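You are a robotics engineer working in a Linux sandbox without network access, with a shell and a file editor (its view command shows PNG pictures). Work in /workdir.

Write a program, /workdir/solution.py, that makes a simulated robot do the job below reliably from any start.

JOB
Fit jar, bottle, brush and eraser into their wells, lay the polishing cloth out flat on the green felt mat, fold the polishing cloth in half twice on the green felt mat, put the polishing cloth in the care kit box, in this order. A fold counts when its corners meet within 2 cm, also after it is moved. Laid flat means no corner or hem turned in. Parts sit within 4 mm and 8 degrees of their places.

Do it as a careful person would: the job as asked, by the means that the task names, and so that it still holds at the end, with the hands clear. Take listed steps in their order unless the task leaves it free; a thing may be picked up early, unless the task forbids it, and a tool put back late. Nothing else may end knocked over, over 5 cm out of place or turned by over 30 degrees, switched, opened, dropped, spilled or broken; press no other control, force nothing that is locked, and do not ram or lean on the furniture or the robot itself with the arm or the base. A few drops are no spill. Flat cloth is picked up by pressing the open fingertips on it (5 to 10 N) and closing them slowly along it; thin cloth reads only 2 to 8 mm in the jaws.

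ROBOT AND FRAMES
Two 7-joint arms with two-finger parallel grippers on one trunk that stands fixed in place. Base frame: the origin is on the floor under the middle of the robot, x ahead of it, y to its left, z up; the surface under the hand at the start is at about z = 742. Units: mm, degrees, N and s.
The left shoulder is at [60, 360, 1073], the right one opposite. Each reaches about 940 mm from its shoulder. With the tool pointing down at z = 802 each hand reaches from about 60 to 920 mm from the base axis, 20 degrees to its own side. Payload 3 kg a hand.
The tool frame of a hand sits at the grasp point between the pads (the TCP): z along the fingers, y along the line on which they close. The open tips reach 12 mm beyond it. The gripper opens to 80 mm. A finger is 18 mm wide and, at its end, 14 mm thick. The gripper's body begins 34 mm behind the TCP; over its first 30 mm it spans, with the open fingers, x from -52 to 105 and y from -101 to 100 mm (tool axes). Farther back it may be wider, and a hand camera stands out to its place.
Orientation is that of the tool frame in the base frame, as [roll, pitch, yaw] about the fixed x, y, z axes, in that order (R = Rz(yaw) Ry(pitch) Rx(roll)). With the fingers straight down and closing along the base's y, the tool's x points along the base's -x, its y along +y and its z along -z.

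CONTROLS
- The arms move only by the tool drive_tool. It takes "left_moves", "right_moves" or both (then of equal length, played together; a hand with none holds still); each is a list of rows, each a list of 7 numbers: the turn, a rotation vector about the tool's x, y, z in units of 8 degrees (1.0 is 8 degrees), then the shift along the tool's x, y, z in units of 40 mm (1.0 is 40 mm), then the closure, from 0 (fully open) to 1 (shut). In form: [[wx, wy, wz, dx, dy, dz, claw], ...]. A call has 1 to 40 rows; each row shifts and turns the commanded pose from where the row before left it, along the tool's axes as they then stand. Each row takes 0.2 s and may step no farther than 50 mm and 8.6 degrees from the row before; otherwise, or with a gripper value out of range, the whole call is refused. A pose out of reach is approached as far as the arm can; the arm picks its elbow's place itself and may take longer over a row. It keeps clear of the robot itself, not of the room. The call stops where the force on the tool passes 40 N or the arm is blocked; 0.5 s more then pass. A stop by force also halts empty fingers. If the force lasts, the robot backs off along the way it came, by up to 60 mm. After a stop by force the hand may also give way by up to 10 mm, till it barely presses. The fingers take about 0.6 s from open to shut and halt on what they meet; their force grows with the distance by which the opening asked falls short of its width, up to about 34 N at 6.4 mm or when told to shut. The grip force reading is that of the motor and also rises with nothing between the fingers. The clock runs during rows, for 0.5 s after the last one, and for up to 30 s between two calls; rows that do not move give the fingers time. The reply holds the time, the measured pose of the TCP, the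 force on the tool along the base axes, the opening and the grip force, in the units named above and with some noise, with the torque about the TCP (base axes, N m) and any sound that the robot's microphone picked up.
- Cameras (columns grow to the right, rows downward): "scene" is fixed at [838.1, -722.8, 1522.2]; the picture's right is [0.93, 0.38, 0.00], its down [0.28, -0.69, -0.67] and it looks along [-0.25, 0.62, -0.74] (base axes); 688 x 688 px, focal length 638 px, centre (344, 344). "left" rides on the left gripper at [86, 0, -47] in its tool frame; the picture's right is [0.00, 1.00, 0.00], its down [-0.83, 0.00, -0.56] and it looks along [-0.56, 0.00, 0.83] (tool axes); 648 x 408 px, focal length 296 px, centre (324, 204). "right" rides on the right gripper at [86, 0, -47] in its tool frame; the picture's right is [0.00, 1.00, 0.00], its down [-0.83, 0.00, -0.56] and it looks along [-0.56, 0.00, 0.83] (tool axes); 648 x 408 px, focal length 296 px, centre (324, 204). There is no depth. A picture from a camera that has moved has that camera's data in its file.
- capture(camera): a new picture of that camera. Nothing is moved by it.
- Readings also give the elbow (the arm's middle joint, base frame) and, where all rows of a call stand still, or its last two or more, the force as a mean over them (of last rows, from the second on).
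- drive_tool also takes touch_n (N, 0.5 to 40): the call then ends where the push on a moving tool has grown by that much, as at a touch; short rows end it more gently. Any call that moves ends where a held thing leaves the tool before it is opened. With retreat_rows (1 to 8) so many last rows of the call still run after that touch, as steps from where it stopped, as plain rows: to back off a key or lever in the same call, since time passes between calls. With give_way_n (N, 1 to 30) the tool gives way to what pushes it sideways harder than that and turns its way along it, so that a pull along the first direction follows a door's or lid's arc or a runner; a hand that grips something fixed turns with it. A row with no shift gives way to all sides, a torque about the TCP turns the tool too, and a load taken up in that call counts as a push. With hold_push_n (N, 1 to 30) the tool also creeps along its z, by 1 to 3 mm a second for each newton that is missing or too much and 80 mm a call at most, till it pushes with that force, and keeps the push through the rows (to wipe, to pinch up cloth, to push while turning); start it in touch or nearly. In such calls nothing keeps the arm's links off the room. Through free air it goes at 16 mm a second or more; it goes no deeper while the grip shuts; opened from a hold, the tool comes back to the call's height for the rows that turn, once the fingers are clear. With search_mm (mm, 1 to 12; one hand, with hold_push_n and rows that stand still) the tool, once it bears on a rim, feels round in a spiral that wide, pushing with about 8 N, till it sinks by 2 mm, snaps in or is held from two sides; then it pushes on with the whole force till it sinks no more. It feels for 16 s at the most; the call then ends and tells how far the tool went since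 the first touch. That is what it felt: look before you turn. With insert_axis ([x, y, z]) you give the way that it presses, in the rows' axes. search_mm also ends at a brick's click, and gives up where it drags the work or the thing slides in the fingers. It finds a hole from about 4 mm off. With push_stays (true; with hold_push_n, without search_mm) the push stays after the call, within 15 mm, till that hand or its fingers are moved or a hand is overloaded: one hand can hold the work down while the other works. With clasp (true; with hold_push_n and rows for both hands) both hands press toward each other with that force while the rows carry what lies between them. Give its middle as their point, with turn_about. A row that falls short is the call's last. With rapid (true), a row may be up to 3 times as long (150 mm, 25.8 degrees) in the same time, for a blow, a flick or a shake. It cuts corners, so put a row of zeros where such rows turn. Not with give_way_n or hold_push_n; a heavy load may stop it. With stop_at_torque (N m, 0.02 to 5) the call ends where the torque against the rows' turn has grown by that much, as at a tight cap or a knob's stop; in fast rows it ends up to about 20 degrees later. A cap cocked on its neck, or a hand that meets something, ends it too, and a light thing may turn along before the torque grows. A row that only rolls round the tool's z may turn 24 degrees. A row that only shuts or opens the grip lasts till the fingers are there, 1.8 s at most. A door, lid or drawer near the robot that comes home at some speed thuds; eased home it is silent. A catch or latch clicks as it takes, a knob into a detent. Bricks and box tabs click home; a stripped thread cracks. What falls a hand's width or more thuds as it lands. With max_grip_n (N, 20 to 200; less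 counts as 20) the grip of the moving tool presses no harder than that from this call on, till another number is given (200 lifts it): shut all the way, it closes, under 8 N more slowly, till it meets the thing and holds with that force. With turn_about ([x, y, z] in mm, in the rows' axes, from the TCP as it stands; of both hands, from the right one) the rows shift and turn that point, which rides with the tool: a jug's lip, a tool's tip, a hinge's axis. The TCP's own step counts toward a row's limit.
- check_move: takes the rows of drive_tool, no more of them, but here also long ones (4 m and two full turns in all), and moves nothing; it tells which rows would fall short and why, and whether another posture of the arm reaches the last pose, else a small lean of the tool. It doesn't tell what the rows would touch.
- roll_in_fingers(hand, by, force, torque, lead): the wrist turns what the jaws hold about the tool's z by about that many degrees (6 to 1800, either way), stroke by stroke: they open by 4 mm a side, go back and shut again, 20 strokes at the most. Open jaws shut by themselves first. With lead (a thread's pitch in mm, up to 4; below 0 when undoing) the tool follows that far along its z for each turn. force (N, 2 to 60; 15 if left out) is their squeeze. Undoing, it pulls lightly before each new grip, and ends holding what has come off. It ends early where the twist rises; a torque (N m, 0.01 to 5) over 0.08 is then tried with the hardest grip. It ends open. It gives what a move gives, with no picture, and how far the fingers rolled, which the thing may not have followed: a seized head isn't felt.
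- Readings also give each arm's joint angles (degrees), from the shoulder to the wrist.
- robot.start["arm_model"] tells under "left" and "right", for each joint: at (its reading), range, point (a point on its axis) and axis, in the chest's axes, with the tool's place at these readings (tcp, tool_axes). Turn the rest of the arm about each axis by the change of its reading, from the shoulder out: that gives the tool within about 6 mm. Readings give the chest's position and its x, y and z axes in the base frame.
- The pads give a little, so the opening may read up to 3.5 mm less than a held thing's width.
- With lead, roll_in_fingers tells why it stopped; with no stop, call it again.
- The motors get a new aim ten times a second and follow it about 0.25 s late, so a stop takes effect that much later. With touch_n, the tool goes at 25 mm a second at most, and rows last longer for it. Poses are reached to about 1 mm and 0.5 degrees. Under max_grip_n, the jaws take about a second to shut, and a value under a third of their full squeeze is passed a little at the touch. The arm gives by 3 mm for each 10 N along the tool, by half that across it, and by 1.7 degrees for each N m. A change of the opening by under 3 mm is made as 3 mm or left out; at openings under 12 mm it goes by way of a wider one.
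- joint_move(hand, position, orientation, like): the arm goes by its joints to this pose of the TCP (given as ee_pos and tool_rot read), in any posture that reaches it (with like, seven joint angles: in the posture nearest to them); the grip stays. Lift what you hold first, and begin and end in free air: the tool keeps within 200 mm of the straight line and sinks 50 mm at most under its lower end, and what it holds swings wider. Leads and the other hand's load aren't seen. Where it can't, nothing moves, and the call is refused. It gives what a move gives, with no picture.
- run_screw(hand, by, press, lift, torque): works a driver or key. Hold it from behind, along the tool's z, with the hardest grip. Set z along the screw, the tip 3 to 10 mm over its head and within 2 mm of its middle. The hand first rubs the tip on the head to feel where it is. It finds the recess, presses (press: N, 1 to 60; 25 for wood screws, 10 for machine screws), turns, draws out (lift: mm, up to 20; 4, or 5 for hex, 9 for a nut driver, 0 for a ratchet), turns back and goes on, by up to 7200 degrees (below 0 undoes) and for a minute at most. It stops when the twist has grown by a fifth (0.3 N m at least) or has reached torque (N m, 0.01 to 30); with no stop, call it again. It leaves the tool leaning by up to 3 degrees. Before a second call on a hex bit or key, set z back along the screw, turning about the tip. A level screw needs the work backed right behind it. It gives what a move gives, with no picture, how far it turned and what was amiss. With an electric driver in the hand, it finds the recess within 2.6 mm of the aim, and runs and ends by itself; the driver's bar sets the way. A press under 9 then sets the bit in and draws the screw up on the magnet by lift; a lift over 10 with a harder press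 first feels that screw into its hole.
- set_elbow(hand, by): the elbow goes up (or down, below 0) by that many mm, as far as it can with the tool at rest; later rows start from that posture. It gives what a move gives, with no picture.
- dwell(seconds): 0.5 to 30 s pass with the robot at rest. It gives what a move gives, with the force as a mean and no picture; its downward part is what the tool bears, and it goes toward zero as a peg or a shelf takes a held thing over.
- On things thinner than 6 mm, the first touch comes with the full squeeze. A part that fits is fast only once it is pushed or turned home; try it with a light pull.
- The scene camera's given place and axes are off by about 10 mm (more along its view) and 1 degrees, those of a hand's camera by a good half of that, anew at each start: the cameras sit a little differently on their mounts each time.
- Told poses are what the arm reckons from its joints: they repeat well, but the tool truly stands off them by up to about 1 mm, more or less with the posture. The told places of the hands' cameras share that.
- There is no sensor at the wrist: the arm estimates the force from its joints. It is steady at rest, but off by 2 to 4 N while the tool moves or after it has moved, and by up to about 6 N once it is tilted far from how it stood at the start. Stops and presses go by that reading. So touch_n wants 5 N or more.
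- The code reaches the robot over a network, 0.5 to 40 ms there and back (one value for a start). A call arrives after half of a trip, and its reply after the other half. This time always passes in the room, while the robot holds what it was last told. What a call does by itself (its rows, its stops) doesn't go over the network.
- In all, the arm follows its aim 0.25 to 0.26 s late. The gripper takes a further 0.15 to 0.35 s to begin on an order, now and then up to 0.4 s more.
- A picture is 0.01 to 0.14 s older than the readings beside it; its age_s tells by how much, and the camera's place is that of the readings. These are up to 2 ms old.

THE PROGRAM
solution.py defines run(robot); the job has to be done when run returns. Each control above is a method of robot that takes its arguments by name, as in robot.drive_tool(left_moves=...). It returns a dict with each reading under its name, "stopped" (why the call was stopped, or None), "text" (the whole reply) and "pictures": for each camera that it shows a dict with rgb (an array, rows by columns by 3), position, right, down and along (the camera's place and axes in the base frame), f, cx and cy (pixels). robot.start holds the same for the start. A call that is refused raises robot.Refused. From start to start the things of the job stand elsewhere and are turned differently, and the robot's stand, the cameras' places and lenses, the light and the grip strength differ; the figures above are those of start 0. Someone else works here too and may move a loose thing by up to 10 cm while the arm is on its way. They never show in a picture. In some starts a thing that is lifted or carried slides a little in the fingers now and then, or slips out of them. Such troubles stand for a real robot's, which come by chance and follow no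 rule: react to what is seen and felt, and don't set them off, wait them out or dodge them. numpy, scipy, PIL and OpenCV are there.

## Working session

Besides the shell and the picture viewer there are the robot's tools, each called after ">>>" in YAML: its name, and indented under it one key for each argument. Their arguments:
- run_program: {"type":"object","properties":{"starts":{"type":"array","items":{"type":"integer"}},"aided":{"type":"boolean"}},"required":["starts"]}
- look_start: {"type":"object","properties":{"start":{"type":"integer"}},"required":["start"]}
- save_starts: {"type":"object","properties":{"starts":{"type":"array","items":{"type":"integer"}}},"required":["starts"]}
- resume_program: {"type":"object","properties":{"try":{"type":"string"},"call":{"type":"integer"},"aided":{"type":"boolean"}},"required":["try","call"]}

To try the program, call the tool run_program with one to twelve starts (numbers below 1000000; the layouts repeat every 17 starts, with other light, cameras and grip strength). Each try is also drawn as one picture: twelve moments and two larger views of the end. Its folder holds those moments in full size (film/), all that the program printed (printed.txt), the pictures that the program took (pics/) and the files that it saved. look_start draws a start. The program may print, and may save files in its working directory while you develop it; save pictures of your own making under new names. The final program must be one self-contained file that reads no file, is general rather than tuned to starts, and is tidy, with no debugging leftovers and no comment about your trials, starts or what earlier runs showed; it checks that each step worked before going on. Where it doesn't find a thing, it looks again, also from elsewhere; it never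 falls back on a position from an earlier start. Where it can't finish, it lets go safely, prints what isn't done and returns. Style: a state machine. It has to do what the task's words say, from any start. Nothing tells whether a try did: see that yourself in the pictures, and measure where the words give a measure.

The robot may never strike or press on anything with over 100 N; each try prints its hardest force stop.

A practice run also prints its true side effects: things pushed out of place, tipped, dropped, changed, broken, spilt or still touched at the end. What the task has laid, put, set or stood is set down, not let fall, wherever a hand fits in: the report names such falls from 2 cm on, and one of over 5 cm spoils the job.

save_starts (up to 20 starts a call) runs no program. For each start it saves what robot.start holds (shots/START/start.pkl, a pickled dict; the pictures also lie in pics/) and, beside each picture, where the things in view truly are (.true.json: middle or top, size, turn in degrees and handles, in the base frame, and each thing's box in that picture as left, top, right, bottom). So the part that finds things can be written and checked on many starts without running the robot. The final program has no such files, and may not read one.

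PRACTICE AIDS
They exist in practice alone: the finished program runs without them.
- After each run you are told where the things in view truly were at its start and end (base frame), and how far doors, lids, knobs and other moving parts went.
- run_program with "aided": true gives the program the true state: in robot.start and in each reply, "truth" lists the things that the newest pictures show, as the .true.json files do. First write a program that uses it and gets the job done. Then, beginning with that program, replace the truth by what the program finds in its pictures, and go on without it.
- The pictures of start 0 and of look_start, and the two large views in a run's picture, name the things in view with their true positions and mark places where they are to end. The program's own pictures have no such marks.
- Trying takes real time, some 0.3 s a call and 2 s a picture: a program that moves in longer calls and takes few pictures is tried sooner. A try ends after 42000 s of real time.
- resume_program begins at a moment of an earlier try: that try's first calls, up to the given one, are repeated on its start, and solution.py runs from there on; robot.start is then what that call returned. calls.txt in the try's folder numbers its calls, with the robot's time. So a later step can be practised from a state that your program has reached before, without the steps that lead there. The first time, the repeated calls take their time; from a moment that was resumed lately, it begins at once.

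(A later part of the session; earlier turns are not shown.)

View /workdir/v/a.jpg

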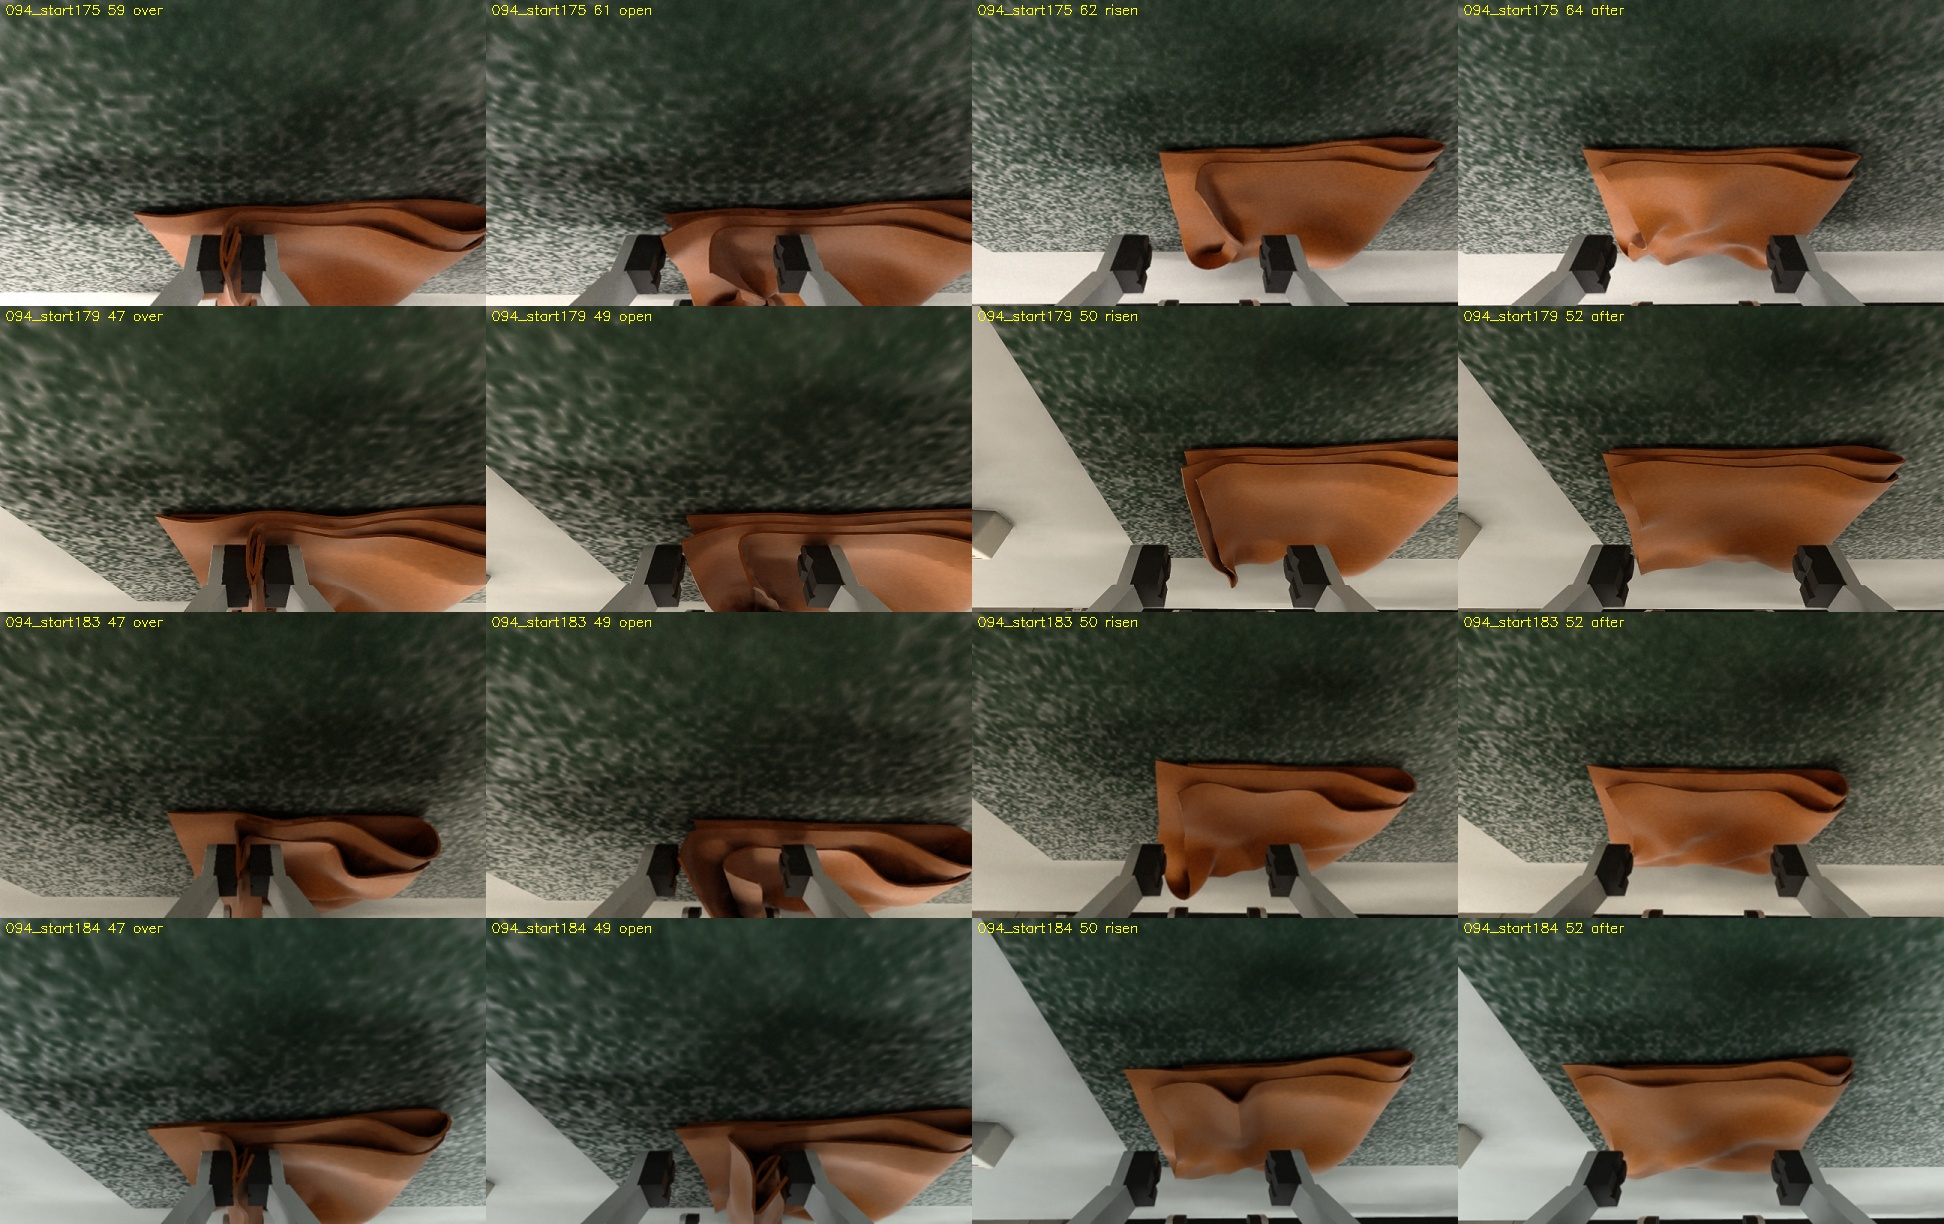

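```bash
cd /workdir && ls -la *.py *.txt | head -80 && wc -l m_*.py && cat build.py
```

```text
-rw-r--r-- 1 agent agent  1071 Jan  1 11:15 at.py
-rw-r--r-- 1 agent agent   612 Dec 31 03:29 build.py
-rw-r--r-- 1 agent agent 11407 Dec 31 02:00 dev.py
-rw-r--r-- 1 agent agent  1069 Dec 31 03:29 dev_drop.py
-rw-r--r-- 1 agent agent  4660 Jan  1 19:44 devjob.py
-rw-r--r-- 1 agent agent  2635 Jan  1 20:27 dry.py
-rw-r--r-- 1 agent agent   231 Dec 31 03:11 ed.py
-rw-r--r-- 1 agent agent  1299 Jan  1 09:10 f1.py
-rw-r--r-- 1 agent agent  1300 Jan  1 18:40 fs.py
-rw-r--r-- 1 agent agent  1172 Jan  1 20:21 g2.py
-rw-r--r-- 1 agent agent  3100 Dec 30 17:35 geo.py
-rw-r--r-- 1 agent agent  2514 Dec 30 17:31 lib0.py
-rw-r--r-- 1 agent agent   254 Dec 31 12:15 lp.py
-rw-r--r-- 1 agent agent 19232 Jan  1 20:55 m_cloth.py
-rw-r--r-- 1 agent agent  4713 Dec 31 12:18 m_fabric.py
-rw-r--r-- 1 agent agent   351 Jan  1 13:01 m_head.py
-rw-r--r-- 1 agent agent 17805 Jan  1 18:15 m_job.py
-rw-r--r-- 1 agent agent  1328 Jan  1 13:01 m_main.py
-rw-r--r-- 1 agent agent  7825 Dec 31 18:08 m_motion.py
-rw-r--r-- 1 agent agent  8655 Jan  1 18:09 m_plan.py
-rw-r--r-- 1 agent agent  2535 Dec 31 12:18 m_things.py
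-rw-r--r-- 1 agent agent 20438 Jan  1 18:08 m_vision.py
-rw-r--r-- 1 agent agent   513 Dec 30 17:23 mont.py
-rw-r--r-- 1 agent agent   365 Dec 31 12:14 mp.py
-rw-r--r-- 1 agent agent  1159 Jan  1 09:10 ms.py
-rw-r--r-- 1 agent agent   411 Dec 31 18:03 mz.py
-rw-r--r-- 1 agent agent 11009 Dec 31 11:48 old_cloth1.txt
-rw-r--r-- 1 agent agent 14660 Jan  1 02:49 old_cloth2.txt
-rw-r--r-- 1 agent agent 17414 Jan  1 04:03 old_cloth3.txt
-rw-r--r-- 1 agent agent 15758 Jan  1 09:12 old_cloth4.txt
-rw-r--r-- 1 agent agent 12317 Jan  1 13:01 old_cloth5.txt
-rw-r--r-- 1 agent agent 15230 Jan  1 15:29 old_cloth6.txt
-rw-r--r-- 1 agent agent 18337 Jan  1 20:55 old_cloth7.txt
-rw-r--r-- 1 agent agent  1088 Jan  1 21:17 ov.py
-rw-r--r-- 1 agent agent   911 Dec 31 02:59 pk.py
-rw-r--r-- 1 agent agent   596 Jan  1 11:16 pt.py
-rw-r--r-- 1 agent agent   983 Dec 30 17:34 rect.py
-rw-r--r-- 1 agent agent   361 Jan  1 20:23 rt.py
-rw-r--r-- 1 agent agent  1036 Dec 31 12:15 s1.py
-rw-r--r-- 1 agent agent  1456 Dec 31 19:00 s2.py
-rw-r--r-- 1 agent agent  1066 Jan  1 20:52 sk.py
-rw-r--r-- 1 agent agent   621 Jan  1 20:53 sk2.py
-rw-r--r-- 1 agent agent  1007 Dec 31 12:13 sm.py
-rw-r--r-- 1 agent agent   514 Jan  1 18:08 sn.py
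-rw-r--r-- 1 agent agent   825 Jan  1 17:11 so.py
-rw-r--r-- 1 agent agent 89284 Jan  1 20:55 solution.py
-rw-r--r-- 1 agent agent  1292 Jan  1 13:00 sp.py
-rw-r--r-- 1 agent agent   968 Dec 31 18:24 sq.py
-rw-r--r-- 1 agent agent  1118 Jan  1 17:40 sv.py
-rw-r--r-- 1 agent agent  1378 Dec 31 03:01 t1.py
-rw-r--r-- 1 agent agent   902 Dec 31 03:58 t10.py
-rw-r--r-- 1 agent agent   739 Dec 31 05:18 t11.py
-rw-r--r-- 1 agent agent   387 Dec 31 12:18 t12.py
-rw-r--r-- 1 agent agent   932 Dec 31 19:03 t13.py
-rw-r--r-- 1 agent agent   713 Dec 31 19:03 t14.py
-rw-r--r-- 1 agent agent  1101 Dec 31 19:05 t15.py
-rw-r--r-- 1 agent agent   710 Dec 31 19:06 t16.py
-rw-r--r-- 1 agent agent   729 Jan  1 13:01 t17.py
-rw-r--r-- 1 agent agent   697 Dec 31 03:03 t2.py
-rw-r--r-- 1 agent agent   537 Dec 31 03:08 t3.py
-rw-r--r-- 1 agent agent  1314 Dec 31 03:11 t4.py
-rw-r--r-- 1 agent agent  1757 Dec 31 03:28 t5.py
-rw-r--r-- 1 agent agent   451 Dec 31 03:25 t6.py
-rw-r--r-- 1 agent agent   909 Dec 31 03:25 t7.py
-rw-r--r-- 1 agent agent   799 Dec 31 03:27 t8.py
-rw-r--r-- 1 agent agent   768 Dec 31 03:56 t9.py
-rw-r--r-- 1 agent agent  1115 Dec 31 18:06 t_plan.py
-rw-r--r-- 1 agent agent   655 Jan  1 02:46 tf.py
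-rw-r--r-- 1 agent agent  1455 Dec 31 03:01 tl.py
-rw-r--r-- 1 agent agent  2102 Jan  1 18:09 tp.py
-rw-r--r-- 1 agent agent  2394 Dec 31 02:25 tv.py
-rw-r--r-- 1 agent agent  1198 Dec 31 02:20 tv2.py
-rw-r--r-- 1 agent agent  2280 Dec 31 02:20 tv3.py
-rw-r--r-- 1 agent agent  1450 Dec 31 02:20 tv4.py
-rw-r--r-- 1 agent agent   859 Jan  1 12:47 tx.py
-rw-r--r-- 1 agent agent  1323 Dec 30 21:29 vw.py
-rw-r--r-- 1 agent agent  1343 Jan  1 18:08 wb.py
-rw-r--r-- 1 agent agent  2976 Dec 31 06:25 x1.py
-rw-r--r-- 1 agent agent  2889 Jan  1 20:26 x10.py
-rw-r--r-- 1 agent agent  1275 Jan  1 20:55 x11.py
  382 m_cloth.py
   97 m_fabric.py
   14 m_head.py
  357 m_job.py
   33 m_main.py
  181 m_motion.py
  181 m_plan.py
   86 m_things.py
  415 m_vision.py
 1746 total
"""python3 build.py [dev [resume_run_dir [state]]]"""
import sys,os
names=[n for n in('head','motion','things','plan','vision','fabric','job','cloth','main') if os.path.exists(f'/workdir/m_{n}.py')]
parts=[open(f'/workdir/m_{n}.py').read().strip('\n') for n in names]
src='\n\n\n'.join(parts)+'\n'
if len(sys.argv)>1:
    src+='\n\nRESUME=%r\nSTOP=%r\n'%(sys.argv[2:],os.environ.get('STOP',''))+open('/workdir/devjob.py').read()+''.join(open(f).read() for f in os.environ.get('EXTRA','').split())
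open('/workdir/solution.py','w').write(src)
compile(src,'solution.py','exec'); print(len(src.split('\n')),'lines')
```

```bash
cd /workdir && cat m_cloth.py
```

```text
# ---------------------------------------------------------------------------
# The cloth
# ---------------------------------------------------------------------------

HALF = CLOTH_SIDE / 2
SLIDE_N = 6
PINCH_N = 8
DOUBLE_PINCH_N = 20
CLOTH_GRIP_N = 20
PINCH_GAP = 57
GATHERED_GAP = 22
MM_PER_N = 0.55
AHEAD, LEFT, BACK, RIGHT = 0.0, 90.0, 180.0, -90.0
SIDE = {"left": 1, "right": -1}
PRESSING_HAND = np.vstack([HAND_BODY, finger_points(FULL_OPENING)])
CLOTH_STEPS = ("lay the cloth flat", "fold it once", "fold it a second time", "put it in the box")
DRAW_Z = 808.0
DRAW_PATH = ((-115, 180), (-110, 103), (-70, 33), (-5, -10), (58, -55))
TRAIL = 115.0
CREASE_SHIFT = (0, 0)

# The ways of both hands with the cloth: how far along, how high, and how far the fingers lean back.
FIRST_LIFT = ((0, 800, 0), (0, 830, 0), (-50, 900, 0))
FIRST_LAY = ((-20, 880, 0), (40, 830, 0), (100, 785, 0), (130, 763, 0))
SECOND_LIFT = ((0, 800, 0), (0, 860, 0), (-45, 898, 4), (-95, 906, 10))
SECOND_LAY = ((-85, 885, 12), (-25, 877, 24), (35, 855, 38), (85, 832, 47), (135, 811, 50))
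HANG_UP = ((-120, 980, 10), (-230, 1045, 25))
HANG_DOWN = ((-225, 1010, 25), (-150, 940, 20), (-70, 860, 10), (-20, 800, 0), (0, 775, 0))


def touching(pose):
    """The pose at the height where the fingertips just meet flat cloth."""
    return at_height(pose, MAT_Z + TIP_LENGTH + 2.5 + pose[4] / 10)


def facing_hands(points, yaw, pitch=0.0, lean=0.0):
    """Poses of both hands over a left and a right point, with the fingers closing along yaw."""
    return {hand: vec(*point, MAT_Z + 45, yaw - 90 * SIDE[hand], pitch, SIDE[hand] * lean) for hand, point in zip(HANDS, points)}


def drawn_apart(poses):
    return {hand: at_height(pose, TRAVEL_Z) - vec(*50 * heading(pose[3]), 0, 0, 0, 0) for hand, pose in poses.items()}


class ClothWork(PartStates):
    """Looking at the cloth, sliding it and pinching it."""

    cloth = None

    @property
    def home(self):
        """Where the cloth's middle should be for folding."""
        return vec(self.mat.origin[0] - MAT_SIZE[0] / 2 + HALF + 17, max(0.0, self.box_side + 195))

    @property
    def tray(self):
        return self.box @ Frame.upright(*TRAY_CENTRE, 0, 0)

    @property
    def box_side(self):
        return self.box.origin[1] + BOX_SIZE[1] / 2

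    def see_cloth(self, level=MAT_Z + 2):
        """Looks from above, from one place after another, till the cloth's whole rim has been seen."""
        target = self.cloth.centre if self.cloth else self.mat((0, 270, 0))[:2]
        views = []
        for turn, elsewhere in ((0, (0, 0)), (40, (0, 300)), (-40, (-60, -300)), (0, (-250, 0)), (70, (0, 0))):
            views.append(self.unscreened(self.look_at(target - (40, 0), 1030, turn)))
            cloth = Silhouette(views, self.mat.origin, level)
            if cloth.whole:
                self.cloth = cloth
                return cloth
            target = (cloth.centre + cloth.cut.mean(axis=0)) / 2 if cloth.found else self.mat((*elsewhere, 0))[:2]
        raise GiveUp("the cloth was not found")

    def cloth_stayed(self, hand, slack):
        return self.cloth.stayed(self.unscreened(self.look(hand)), slack)

    def bear_down(self, poses, force):
        """Presses open fingertips on the cloth, by as much as the arms give under that force. Returns the aims."""
        self.arms.move({hand: [raised(touching(pose), 3)] for hand, pose in poses.items()}, step=15, rest=0)
        pressed = {hand: raised(touching(pose), -MM_PER_N * force) for hand, pose in poses.items()}
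        self.arms.move({hand: [pose] for hand, pose in pressed.items()}, step=3)
        return pressed

    def plan_slide(self, start, end):
        """The hand and poses that get farthest along a slide; start and end are x, y and the hand's yaw."""
        fence = Obstacle(self.mat @ Frame.upright(0, MAT_SIZE[1] / 2 + 115, 0, 0), (500, 100), 0, TRAVEL_Z)
        obstacles, choices = self.obstacles() + [fence], []
        for hand, flip, pitch in product(HANDS, (-180, 0, 180), (0, 10, 18)):
            poses = [touching(vec(x, y, 0, yaw + flip, pitch, 0)) for x, y, yaw in np.linspace(start, end, 21)]
            margins = [min(reach_margin(hand, pose), 3 * clearance(Frame.of_tool(pose)(PRESSING_HAND), obstacles) - 15)
                       for pose in poses]
            count = next((k for k, margin in enumerate(margins) if margin < 0), len(poses))
            if count > 1:
                twist = abs(poses[count // 2][3] - bearing(poses[count // 2][:2] - SHOULDERS[hand][:2]))
                merit = count - pitch / 20 + min(40, *margins[:count]) / 40 - twist / 400
                choices.append((merit, hand, poses[0], poses[count - 1]))
        return max(choices, key=lambda choice: choice[0])[1:] if choices else None

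    def slide_cloth(self, start, end):
        """Slides the cloth under the open fingertips, if it still lies where it did. Returns how far that turned it."""
        plan, arms = self.plan_slide(start, end), self.arms
        if plan is None:
            return 0.0
        hand, first, last = plan
        self.bring(hand, at_height(first, TRAVEL_Z))
        if not self.cloth_stayed(hand, 20):
            return 0.0
        arms.go(hand, raised(first, 45), rest=0)
        height = self.bear_down({hand: first}, SLIDE_N)[hand][2]
        arms.go(hand, at_height(last, height), step=25, turn=5, rest=0)
        arms.go(hand, raised(arms.aim[hand], 50), step=30, rest=0)
        self.cloth.centre = self.cloth.centre + (last - first)[:2] * 0.8
        return last[3] - first[3]

    def work_fingers(self, poses, goal, drift=(0, 0)):
        """Takes the fingers of pressed hands slowly to an opening; the hands drift by so much for each mm of it."""
        arms, first = self.arms, max(map(self.arms.opening, poses))

        def paths(gaps):
            return {hand: [pose + (first - gap) * vec(*drift, 0, 0, 0, 0) for gap in gaps] for hand, pose in poses.items()}

        for _ in range(8):
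            now = max(map(arms.opening, poses), key=lambda opening: abs(opening - goal))
            if abs(now - goal) < 3:
                break
            gaps = np.linspace(now, goal, 1 + round(abs(now - goal) / 5))[1:]
            if arms.play(paths(gaps), dict.fromkeys(poses, gaps), max_grip_n=200):
                arms.move(paths([max(map(arms.opening, poses))]), gaps={hand: arms.opening(hand) for hand in poses})

    def gather(self, poses, force):
        """Pushes up a ridge between the pressed fingertips, then takes the pressure off."""
        self.work_fingers(self.bear_down(poses, force), GATHERED_GAP)
        for _ in range(3):
            if not self.arms.move({hand: [raised(touching(pose), 1.5)] for hand, pose in poses.items()}, step=4):
                break

    def unpinch(self, poses):
        """Lets a pinched ridge go, spreads it flat again and lifts the hands off."""
        self.arms.move({hand: [raised(touching(pose), 3)] for hand, pose in poses.items()}, step=10, rest=0)
        self.arms.set_gap(dict.fromkeys(poses, GATHERED_GAP))
        self.work_fingers(self.bear_down(poses, PINCH_N), PINCH_GAP)
        self.arms.move({hand: [pose] for hand, pose in poses.items()}, step=15, rest=0)
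        self.arms.move({hand: [pose] for hand, pose in drawn_apart(poses).items()}, rest=0)

    def shut_on_cloth(self, hands, force=CLOTH_GRIP_N):
        for _ in range(4):
            stopped = self.arms.set_gap(dict.fromkeys(hands, 0), max_grip_n=force)
            if not stopped and all(self.arms.opening(hand) < 10 for hand in hands):
                break

    def holding_cloth(self, hands):
        """Whether each of the hands has two layers or more between its fingers."""
        return all(1.6 < self.arms.opening(hand) < 10 for hand in hands)

    def bring_both(self, poses, gap):
        """Brings both hands to their poses over the cloth, if it still lies where it did. Returns whether it does."""
        self.arms.travel(drawn_apart(poses), dict.fromkeys(HANDS, gap))
        stayed = all(self.cloth_stayed(hand, 13) for hand in HANDS)
        if stayed:
            self.arms.move({hand: [pose] for hand, pose in poses.items()}, step=30)
        return stayed

    def carry_cloth(self, poses, way, rows, **options):
        lean_sign = math.copysign(1, -way[0])
        self.arms.move({hand: [vec(*pose[:2] + way * along, z, *pose[3:5], SIDE[hand] * lean_sign * lean)
                               for along, z, lean in rows] for hand, pose in poses.items()}, **options)

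    def release_cloth(self, poses, away):
        """Opens both hands a little, draws them off the cloth and takes them back over poses."""
        self.arms.set_gap(dict.fromkeys(HANDS, 24))
        self.arms.move({hand: [self.arms.aim[hand] + vec(*away, 35, 0, 0, 0)] for hand in HANDS}, step=15, rest=0)
        self.arms.move({hand: [pose] for hand, pose in drawn_apart(poses).items()}, rest=0)

    def square_corner(self, direction, floor):
        """Closes the fingers on the floor across the open corner, which pushes back the layers that stand out."""
        arms, rim = self.arms, self.cloth.rim
        out, side = heading(direction), heading(direction + 90)
        tip = (rim @ out).max()
        across = rim[np.abs(rim @ out - tip + 20) < 1.5] @ side
        spot, wide = out * (tip - 11) + side * (across.max() + across.min()) / 2, min(FULL_OPENING, np.ptp(across) + 14)
        choices = [(hand, vec(*spot, floor + TIP_LENGTH, wrap(direction) + flip, 0, 0))
                   for hand, flip in product(HANDS, (0, -180, 180))]
        hand, pose = max(choices, key=lambda choice: min(reach_margin(*choice), 40))
        if hand_clearance(raised(pose, 5), wide, self.obstacles()) < 1:
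            return
        self.bring(hand, at_height(pose, 850), wide)
        if not self.cloth_stayed(hand, 8):
            return
        low = raised(pose, -1.2)
        arms.go(hand, raised(pose, 30), step=30, rest=0)
        arms.go(hand, raised(pose, 5), step=12, rest=0)
        arms.go(hand, low, step=3)
        for gap in (40, 30, 20):
            self.work_fingers({hand: low}, gap)
            arms.set_gap({hand: wide}, rows=2)
        arms.go(hand, raised(pose, 60), step=25, rest=0)


class ClothStates(ClothWork):
    """The states that smooth the cloth, fold it and put it away. Each returns the next state."""

    strokes = 0
    steps_done = 0

    def study_cloth(self):
        cloth = self.see_cloth()
        self.steps_done = int(cloth.flat)
        if not cloth.spread:
            return self.smooth_cloth
        if not cloth.flat:
            return self.hang_out
        if np.all(np.abs(cloth.centre - self.home) < (15, 30)) and abs(cloth.yaw) < 8:
            return self.fold_once
        return self.centre_cloth

    def smooth_cloth(self):
        """Draws the cloth along the mat by its leading edge; what trails behind unrolls on the felt."""
        cloth = self.cloth
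        ends = {RIGHT: self.box_side + 75, LEFT: self.mat.origin[1] + 365}
        way = RIGHT if cloth.centre[1] > sum(ends.values()) / 2 else LEFT
        bunched = cloth.share < 0.5
        aside = -40 if bunched and way == RIGHT else (0, 0, 70, 70, -70, -70)[self.strokes % 6]
        point, facing = cloth.edge(way + cloth.yaw, aside)
        point = point - heading(facing) * 18
        self.slide_cloth(vec(*point, facing), vec(point[0] + self.home[0] - cloth.centre[0], ends[way], way))
        self.strokes += 1
        return self.study_cloth

    def hang_out(self):
        """Lifts the top layer by one edge till all the cloth hangs free, and lays it down trailing."""
        cloth = self.cloth
        direction = AHEAD if cloth.folded(1) else BACK
        edge, facing = cloth.edge(cloth.yaw + direction)
        taken, laid = edge - 43 * heading(facing), np.minimum(self.home + (HALF - 43) * heading(direction), 770)
        poses, ends = (facing_hands([middle + 90 * heading(yaw + side) for side in (LEFT, RIGHT)], yaw)
                       for middle, yaw in ((taken, wrap(facing - direction)), (laid, 0)))
        if not self.bring_both(poses, PINCH_GAP):
            return self.study_cloth
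        self.gather(poses, PINCH_N)
        self.shut_on_cloth(poses)
        if not self.holding_cloth(HANDS):
            self.unpinch(poses)
            return self.study_cloth
        self.carry_cloth(poses, heading(direction), ((0, 800, 0), (-50, 880, 0)), step=22, rest=0)
        self.carry_cloth(ends, heading(direction), HANG_UP, step=30, rest=3)
        self.carry_cloth(ends, heading(direction), HANG_DOWN, step=20, rest=0)
        self.unpinch(ends)
        cloth.centre = self.home
        return self.study_cloth

    def centre_cloth(self):
        """Draws the flat cloth to where it is folded, by the edge that leads on the way there."""
        cloth = self.cloth
        way = 90 * round(bearing(self.home - cloth.centre) / 90)
        reach = 70 if way == AHEAD else HALF - 25
        self.slide_cloth(vec(*cloth.centre + heading(way + cloth.yaw) * reach, way + cloth.yaw),
                         vec(*self.home + heading(way) * reach, way))
        return self.study_cloth

    def fold_once(self):
        """Pinches the middle line, lifts it till the halves hang together, and lays them down toward the robot."""
        near_left, near_right, far_right, far_left = self.cloth.corners(self.cloth.yaw)
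        left, right = (near_left + far_left) / 2 + (CREASE_SHIFT[0], 0), (near_right + far_right) / 2 + (CREASE_SHIFT[1], 0)
        across = unit(right - left)
        poses, inward = facing_hands((left + 35 * across, right - 35 * across), bearing(across) + 90), heading(bearing(across) - 90)
        if not self.bring_both(poses, PINCH_GAP):
            return self.study_cloth
        self.gather(poses, PINCH_N)
        self.shut_on_cloth(poses)
        if not self.holding_cloth(HANDS):
            self.unpinch(poses)
            return self.study_cloth
        self.carry_cloth(poses, inward, FIRST_LIFT, step=22, rest=2)
        self.carry_cloth(poses, inward, FIRST_LAY, step=15, rest=0)
        self.release_cloth(poses, 0 * inward)
        self.cloth.centre = self.cloth.centre + 70 * inward
        return self.place_strip

    def place_strip(self):
        """Turns the once folded cloth a quarter, so that its open side faces left."""
        cloth = self.see_cloth()
        if not cloth.folded(1):
            return self.study_cloth
        self.steps_done = 2
        yaw = cloth.yaw + 90 * (cloth.extent(AHEAD) > cloth.extent(LEFT))
        ahead, aside = cloth.centre - self.home
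        if -20 < ahead < 6 and abs(aside) < 10 and abs(yaw - 90) < 5:
            return self.fold_twice
        self.slide_cloth(vec(*cloth.centre, yaw), vec(*self.home, 90))
        return self.place_strip

    def fold_twice(self):
        """Folds like the first time. The ridge is first held loosely, so that both layers rise into the fingers."""
        near, _, _, far = self.cloth.corners(self.cloth.yaw)
        yaw, inward = bearing(far - near), unit(near - far)
        points = [(near + far) / 2 + inset * heading(yaw + RIGHT) for inset in (12, 109)]
        poses = facing_hands(points, yaw, 20, -DOUBLE_PINCH_N / 32)
        if not self.bring_both(poses, PINCH_GAP):
            return self.place_strip
        self.gather(poses, DOUBLE_PINCH_N)
        for _ in range(3):
            if not self.arms.set_gap(dict.fromkeys(HANDS, 5.5), max_grip_n=200):
                break
        self.carry_cloth(poses, inward, ((0, 775, 0),), step=10)
        self.shut_on_cloth(poses)
        if min(map(self.arms.opening, HANDS)) < 1.2:
            self.unpinch(poses)
            return self.place_strip
        self.carry_cloth(poses, inward, SECOND_LIFT, step=22, rest=2)
        self.carry_cloth(poses, inward, SECOND_LAY, step=15, rest=0)
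        self.release_cloth(poses, 40 * inward)
        self.cloth.centre = self.cloth.centre + 70 * inward
        return self.square_packet

    def square_packet(self):
        cloth = self.see_cloth(MAT_Z + 4)
        if cloth.folded(1):
            return self.place_strip
        if not cloth.folded(2):
            raise GiveUp("the second fold is not neat")
        self.square_corner(cloth.yaw + 45, MAT_Z)
        self.steps_done = 3
        return self.take_packet

    def take_packet(self):
        """Shuts the fingers across the corner where the two creases meet."""
        arms, cloth = self.arms, self.see_cloth(MAT_Z + 6)
        _, tip, _, far = cloth.corners(cloth.yaw)
        pose = touching(vec(*tip + 18 * unit(far - tip), 0, bearing(far - tip), 0, 0))
        self.bring("right", at_height(pose, TRAVEL_Z))
        if not self.cloth_stayed("right", 10):
            return self.take_packet
        arms.go("right", raised(pose, 35), rest=0)
        self.work_fingers(self.bear_down({"right": pose}, 7), GATHERED_GAP)
        arms.go("right", raised(pose, -0.5), step=4)
        self.shut_on_cloth(["right"], 200)
        if self.holding_cloth(["right"]):
            return self.stow_packet
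        arms.go("right", raised(pose, 50), gap=FULL_OPENING)
        return self.take_packet

    def stow_packet(self):
        """Draws the folded cloth over the box's wall. Its layers stay in line as long as it trails and never hangs."""
        arms = self.arms
        start = arms.aim["right"]
        tail, poses = start[:2] + TRAIL * heading(start[3]), [at_height(start, 785)]
        stops = [start[:2], *self.tray(np.insert(DRAW_PATH, 2, 0, axis=1))[:, :2]]
        for point in np.vstack([np.linspace(first, last, 2 + int(np.linalg.norm(last - first) / 14))[1:] for first, last in zip(stops, stops[1:])]):
            tail = point + TRAIL * unit(tail - point)
            pose = vec(*point, DRAW_Z, bearing(tail - point), -15, 0)
            poses.append(raised(pose, max(0.0, 10 - hand_clearance(pose, 0, self.obstacles()))))
        arms.go("right", *poses, step=16, rest=2)
        arms.set_gap({"right": 24})
        clear = arms.aim["right"] + vec(*-25 * heading(poses[-1][3]), 35, 0, 0, 0)
        arms.go("right", clear, raised(clear, 40), step=15)
        return self.check_packet

    def check_packet(self):
        self.check_box(self.look_at(self.tray((-20, 0, 0)), 1000))
        self.cloth.centre = self.tray.origin[:2]
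        cloth = self.see_cloth(TRAY_FLOOR + 4)
        self.square_corner(cloth.yaw + 135, TRAY_FLOOR)
        cloth = self.see_cloth(TRAY_FLOOR + 6)
        inside = np.abs(self.tray.inverse()(np.insert(cloth.rim, 2, 0, axis=1))[:, :2]) < np.array(TRAY_SIZE) / 2 + 15
        if not (cloth.folded(2) and inside.all()):
            raise GiveUp("the cloth does not lie neatly in the box")
        self.steps_done = 4
        return self.check_parts

    def check_parts(self):
        """Sees, from as many sides as it takes, that every part still sits in its well."""
        doubtful = PARTS
        for turn in (0, 70, 140, -60):
            view = self.look_at(self.box((100, 0, 0)), 905, turn)
            self.check_box(view)
            doubtful = [part for part in doubtful if not self.sits_in_well(part, [view])]
            if not doubtful:
                break
        self.seated = [part for part in PARTS if part not in doubtful]
        return None
```

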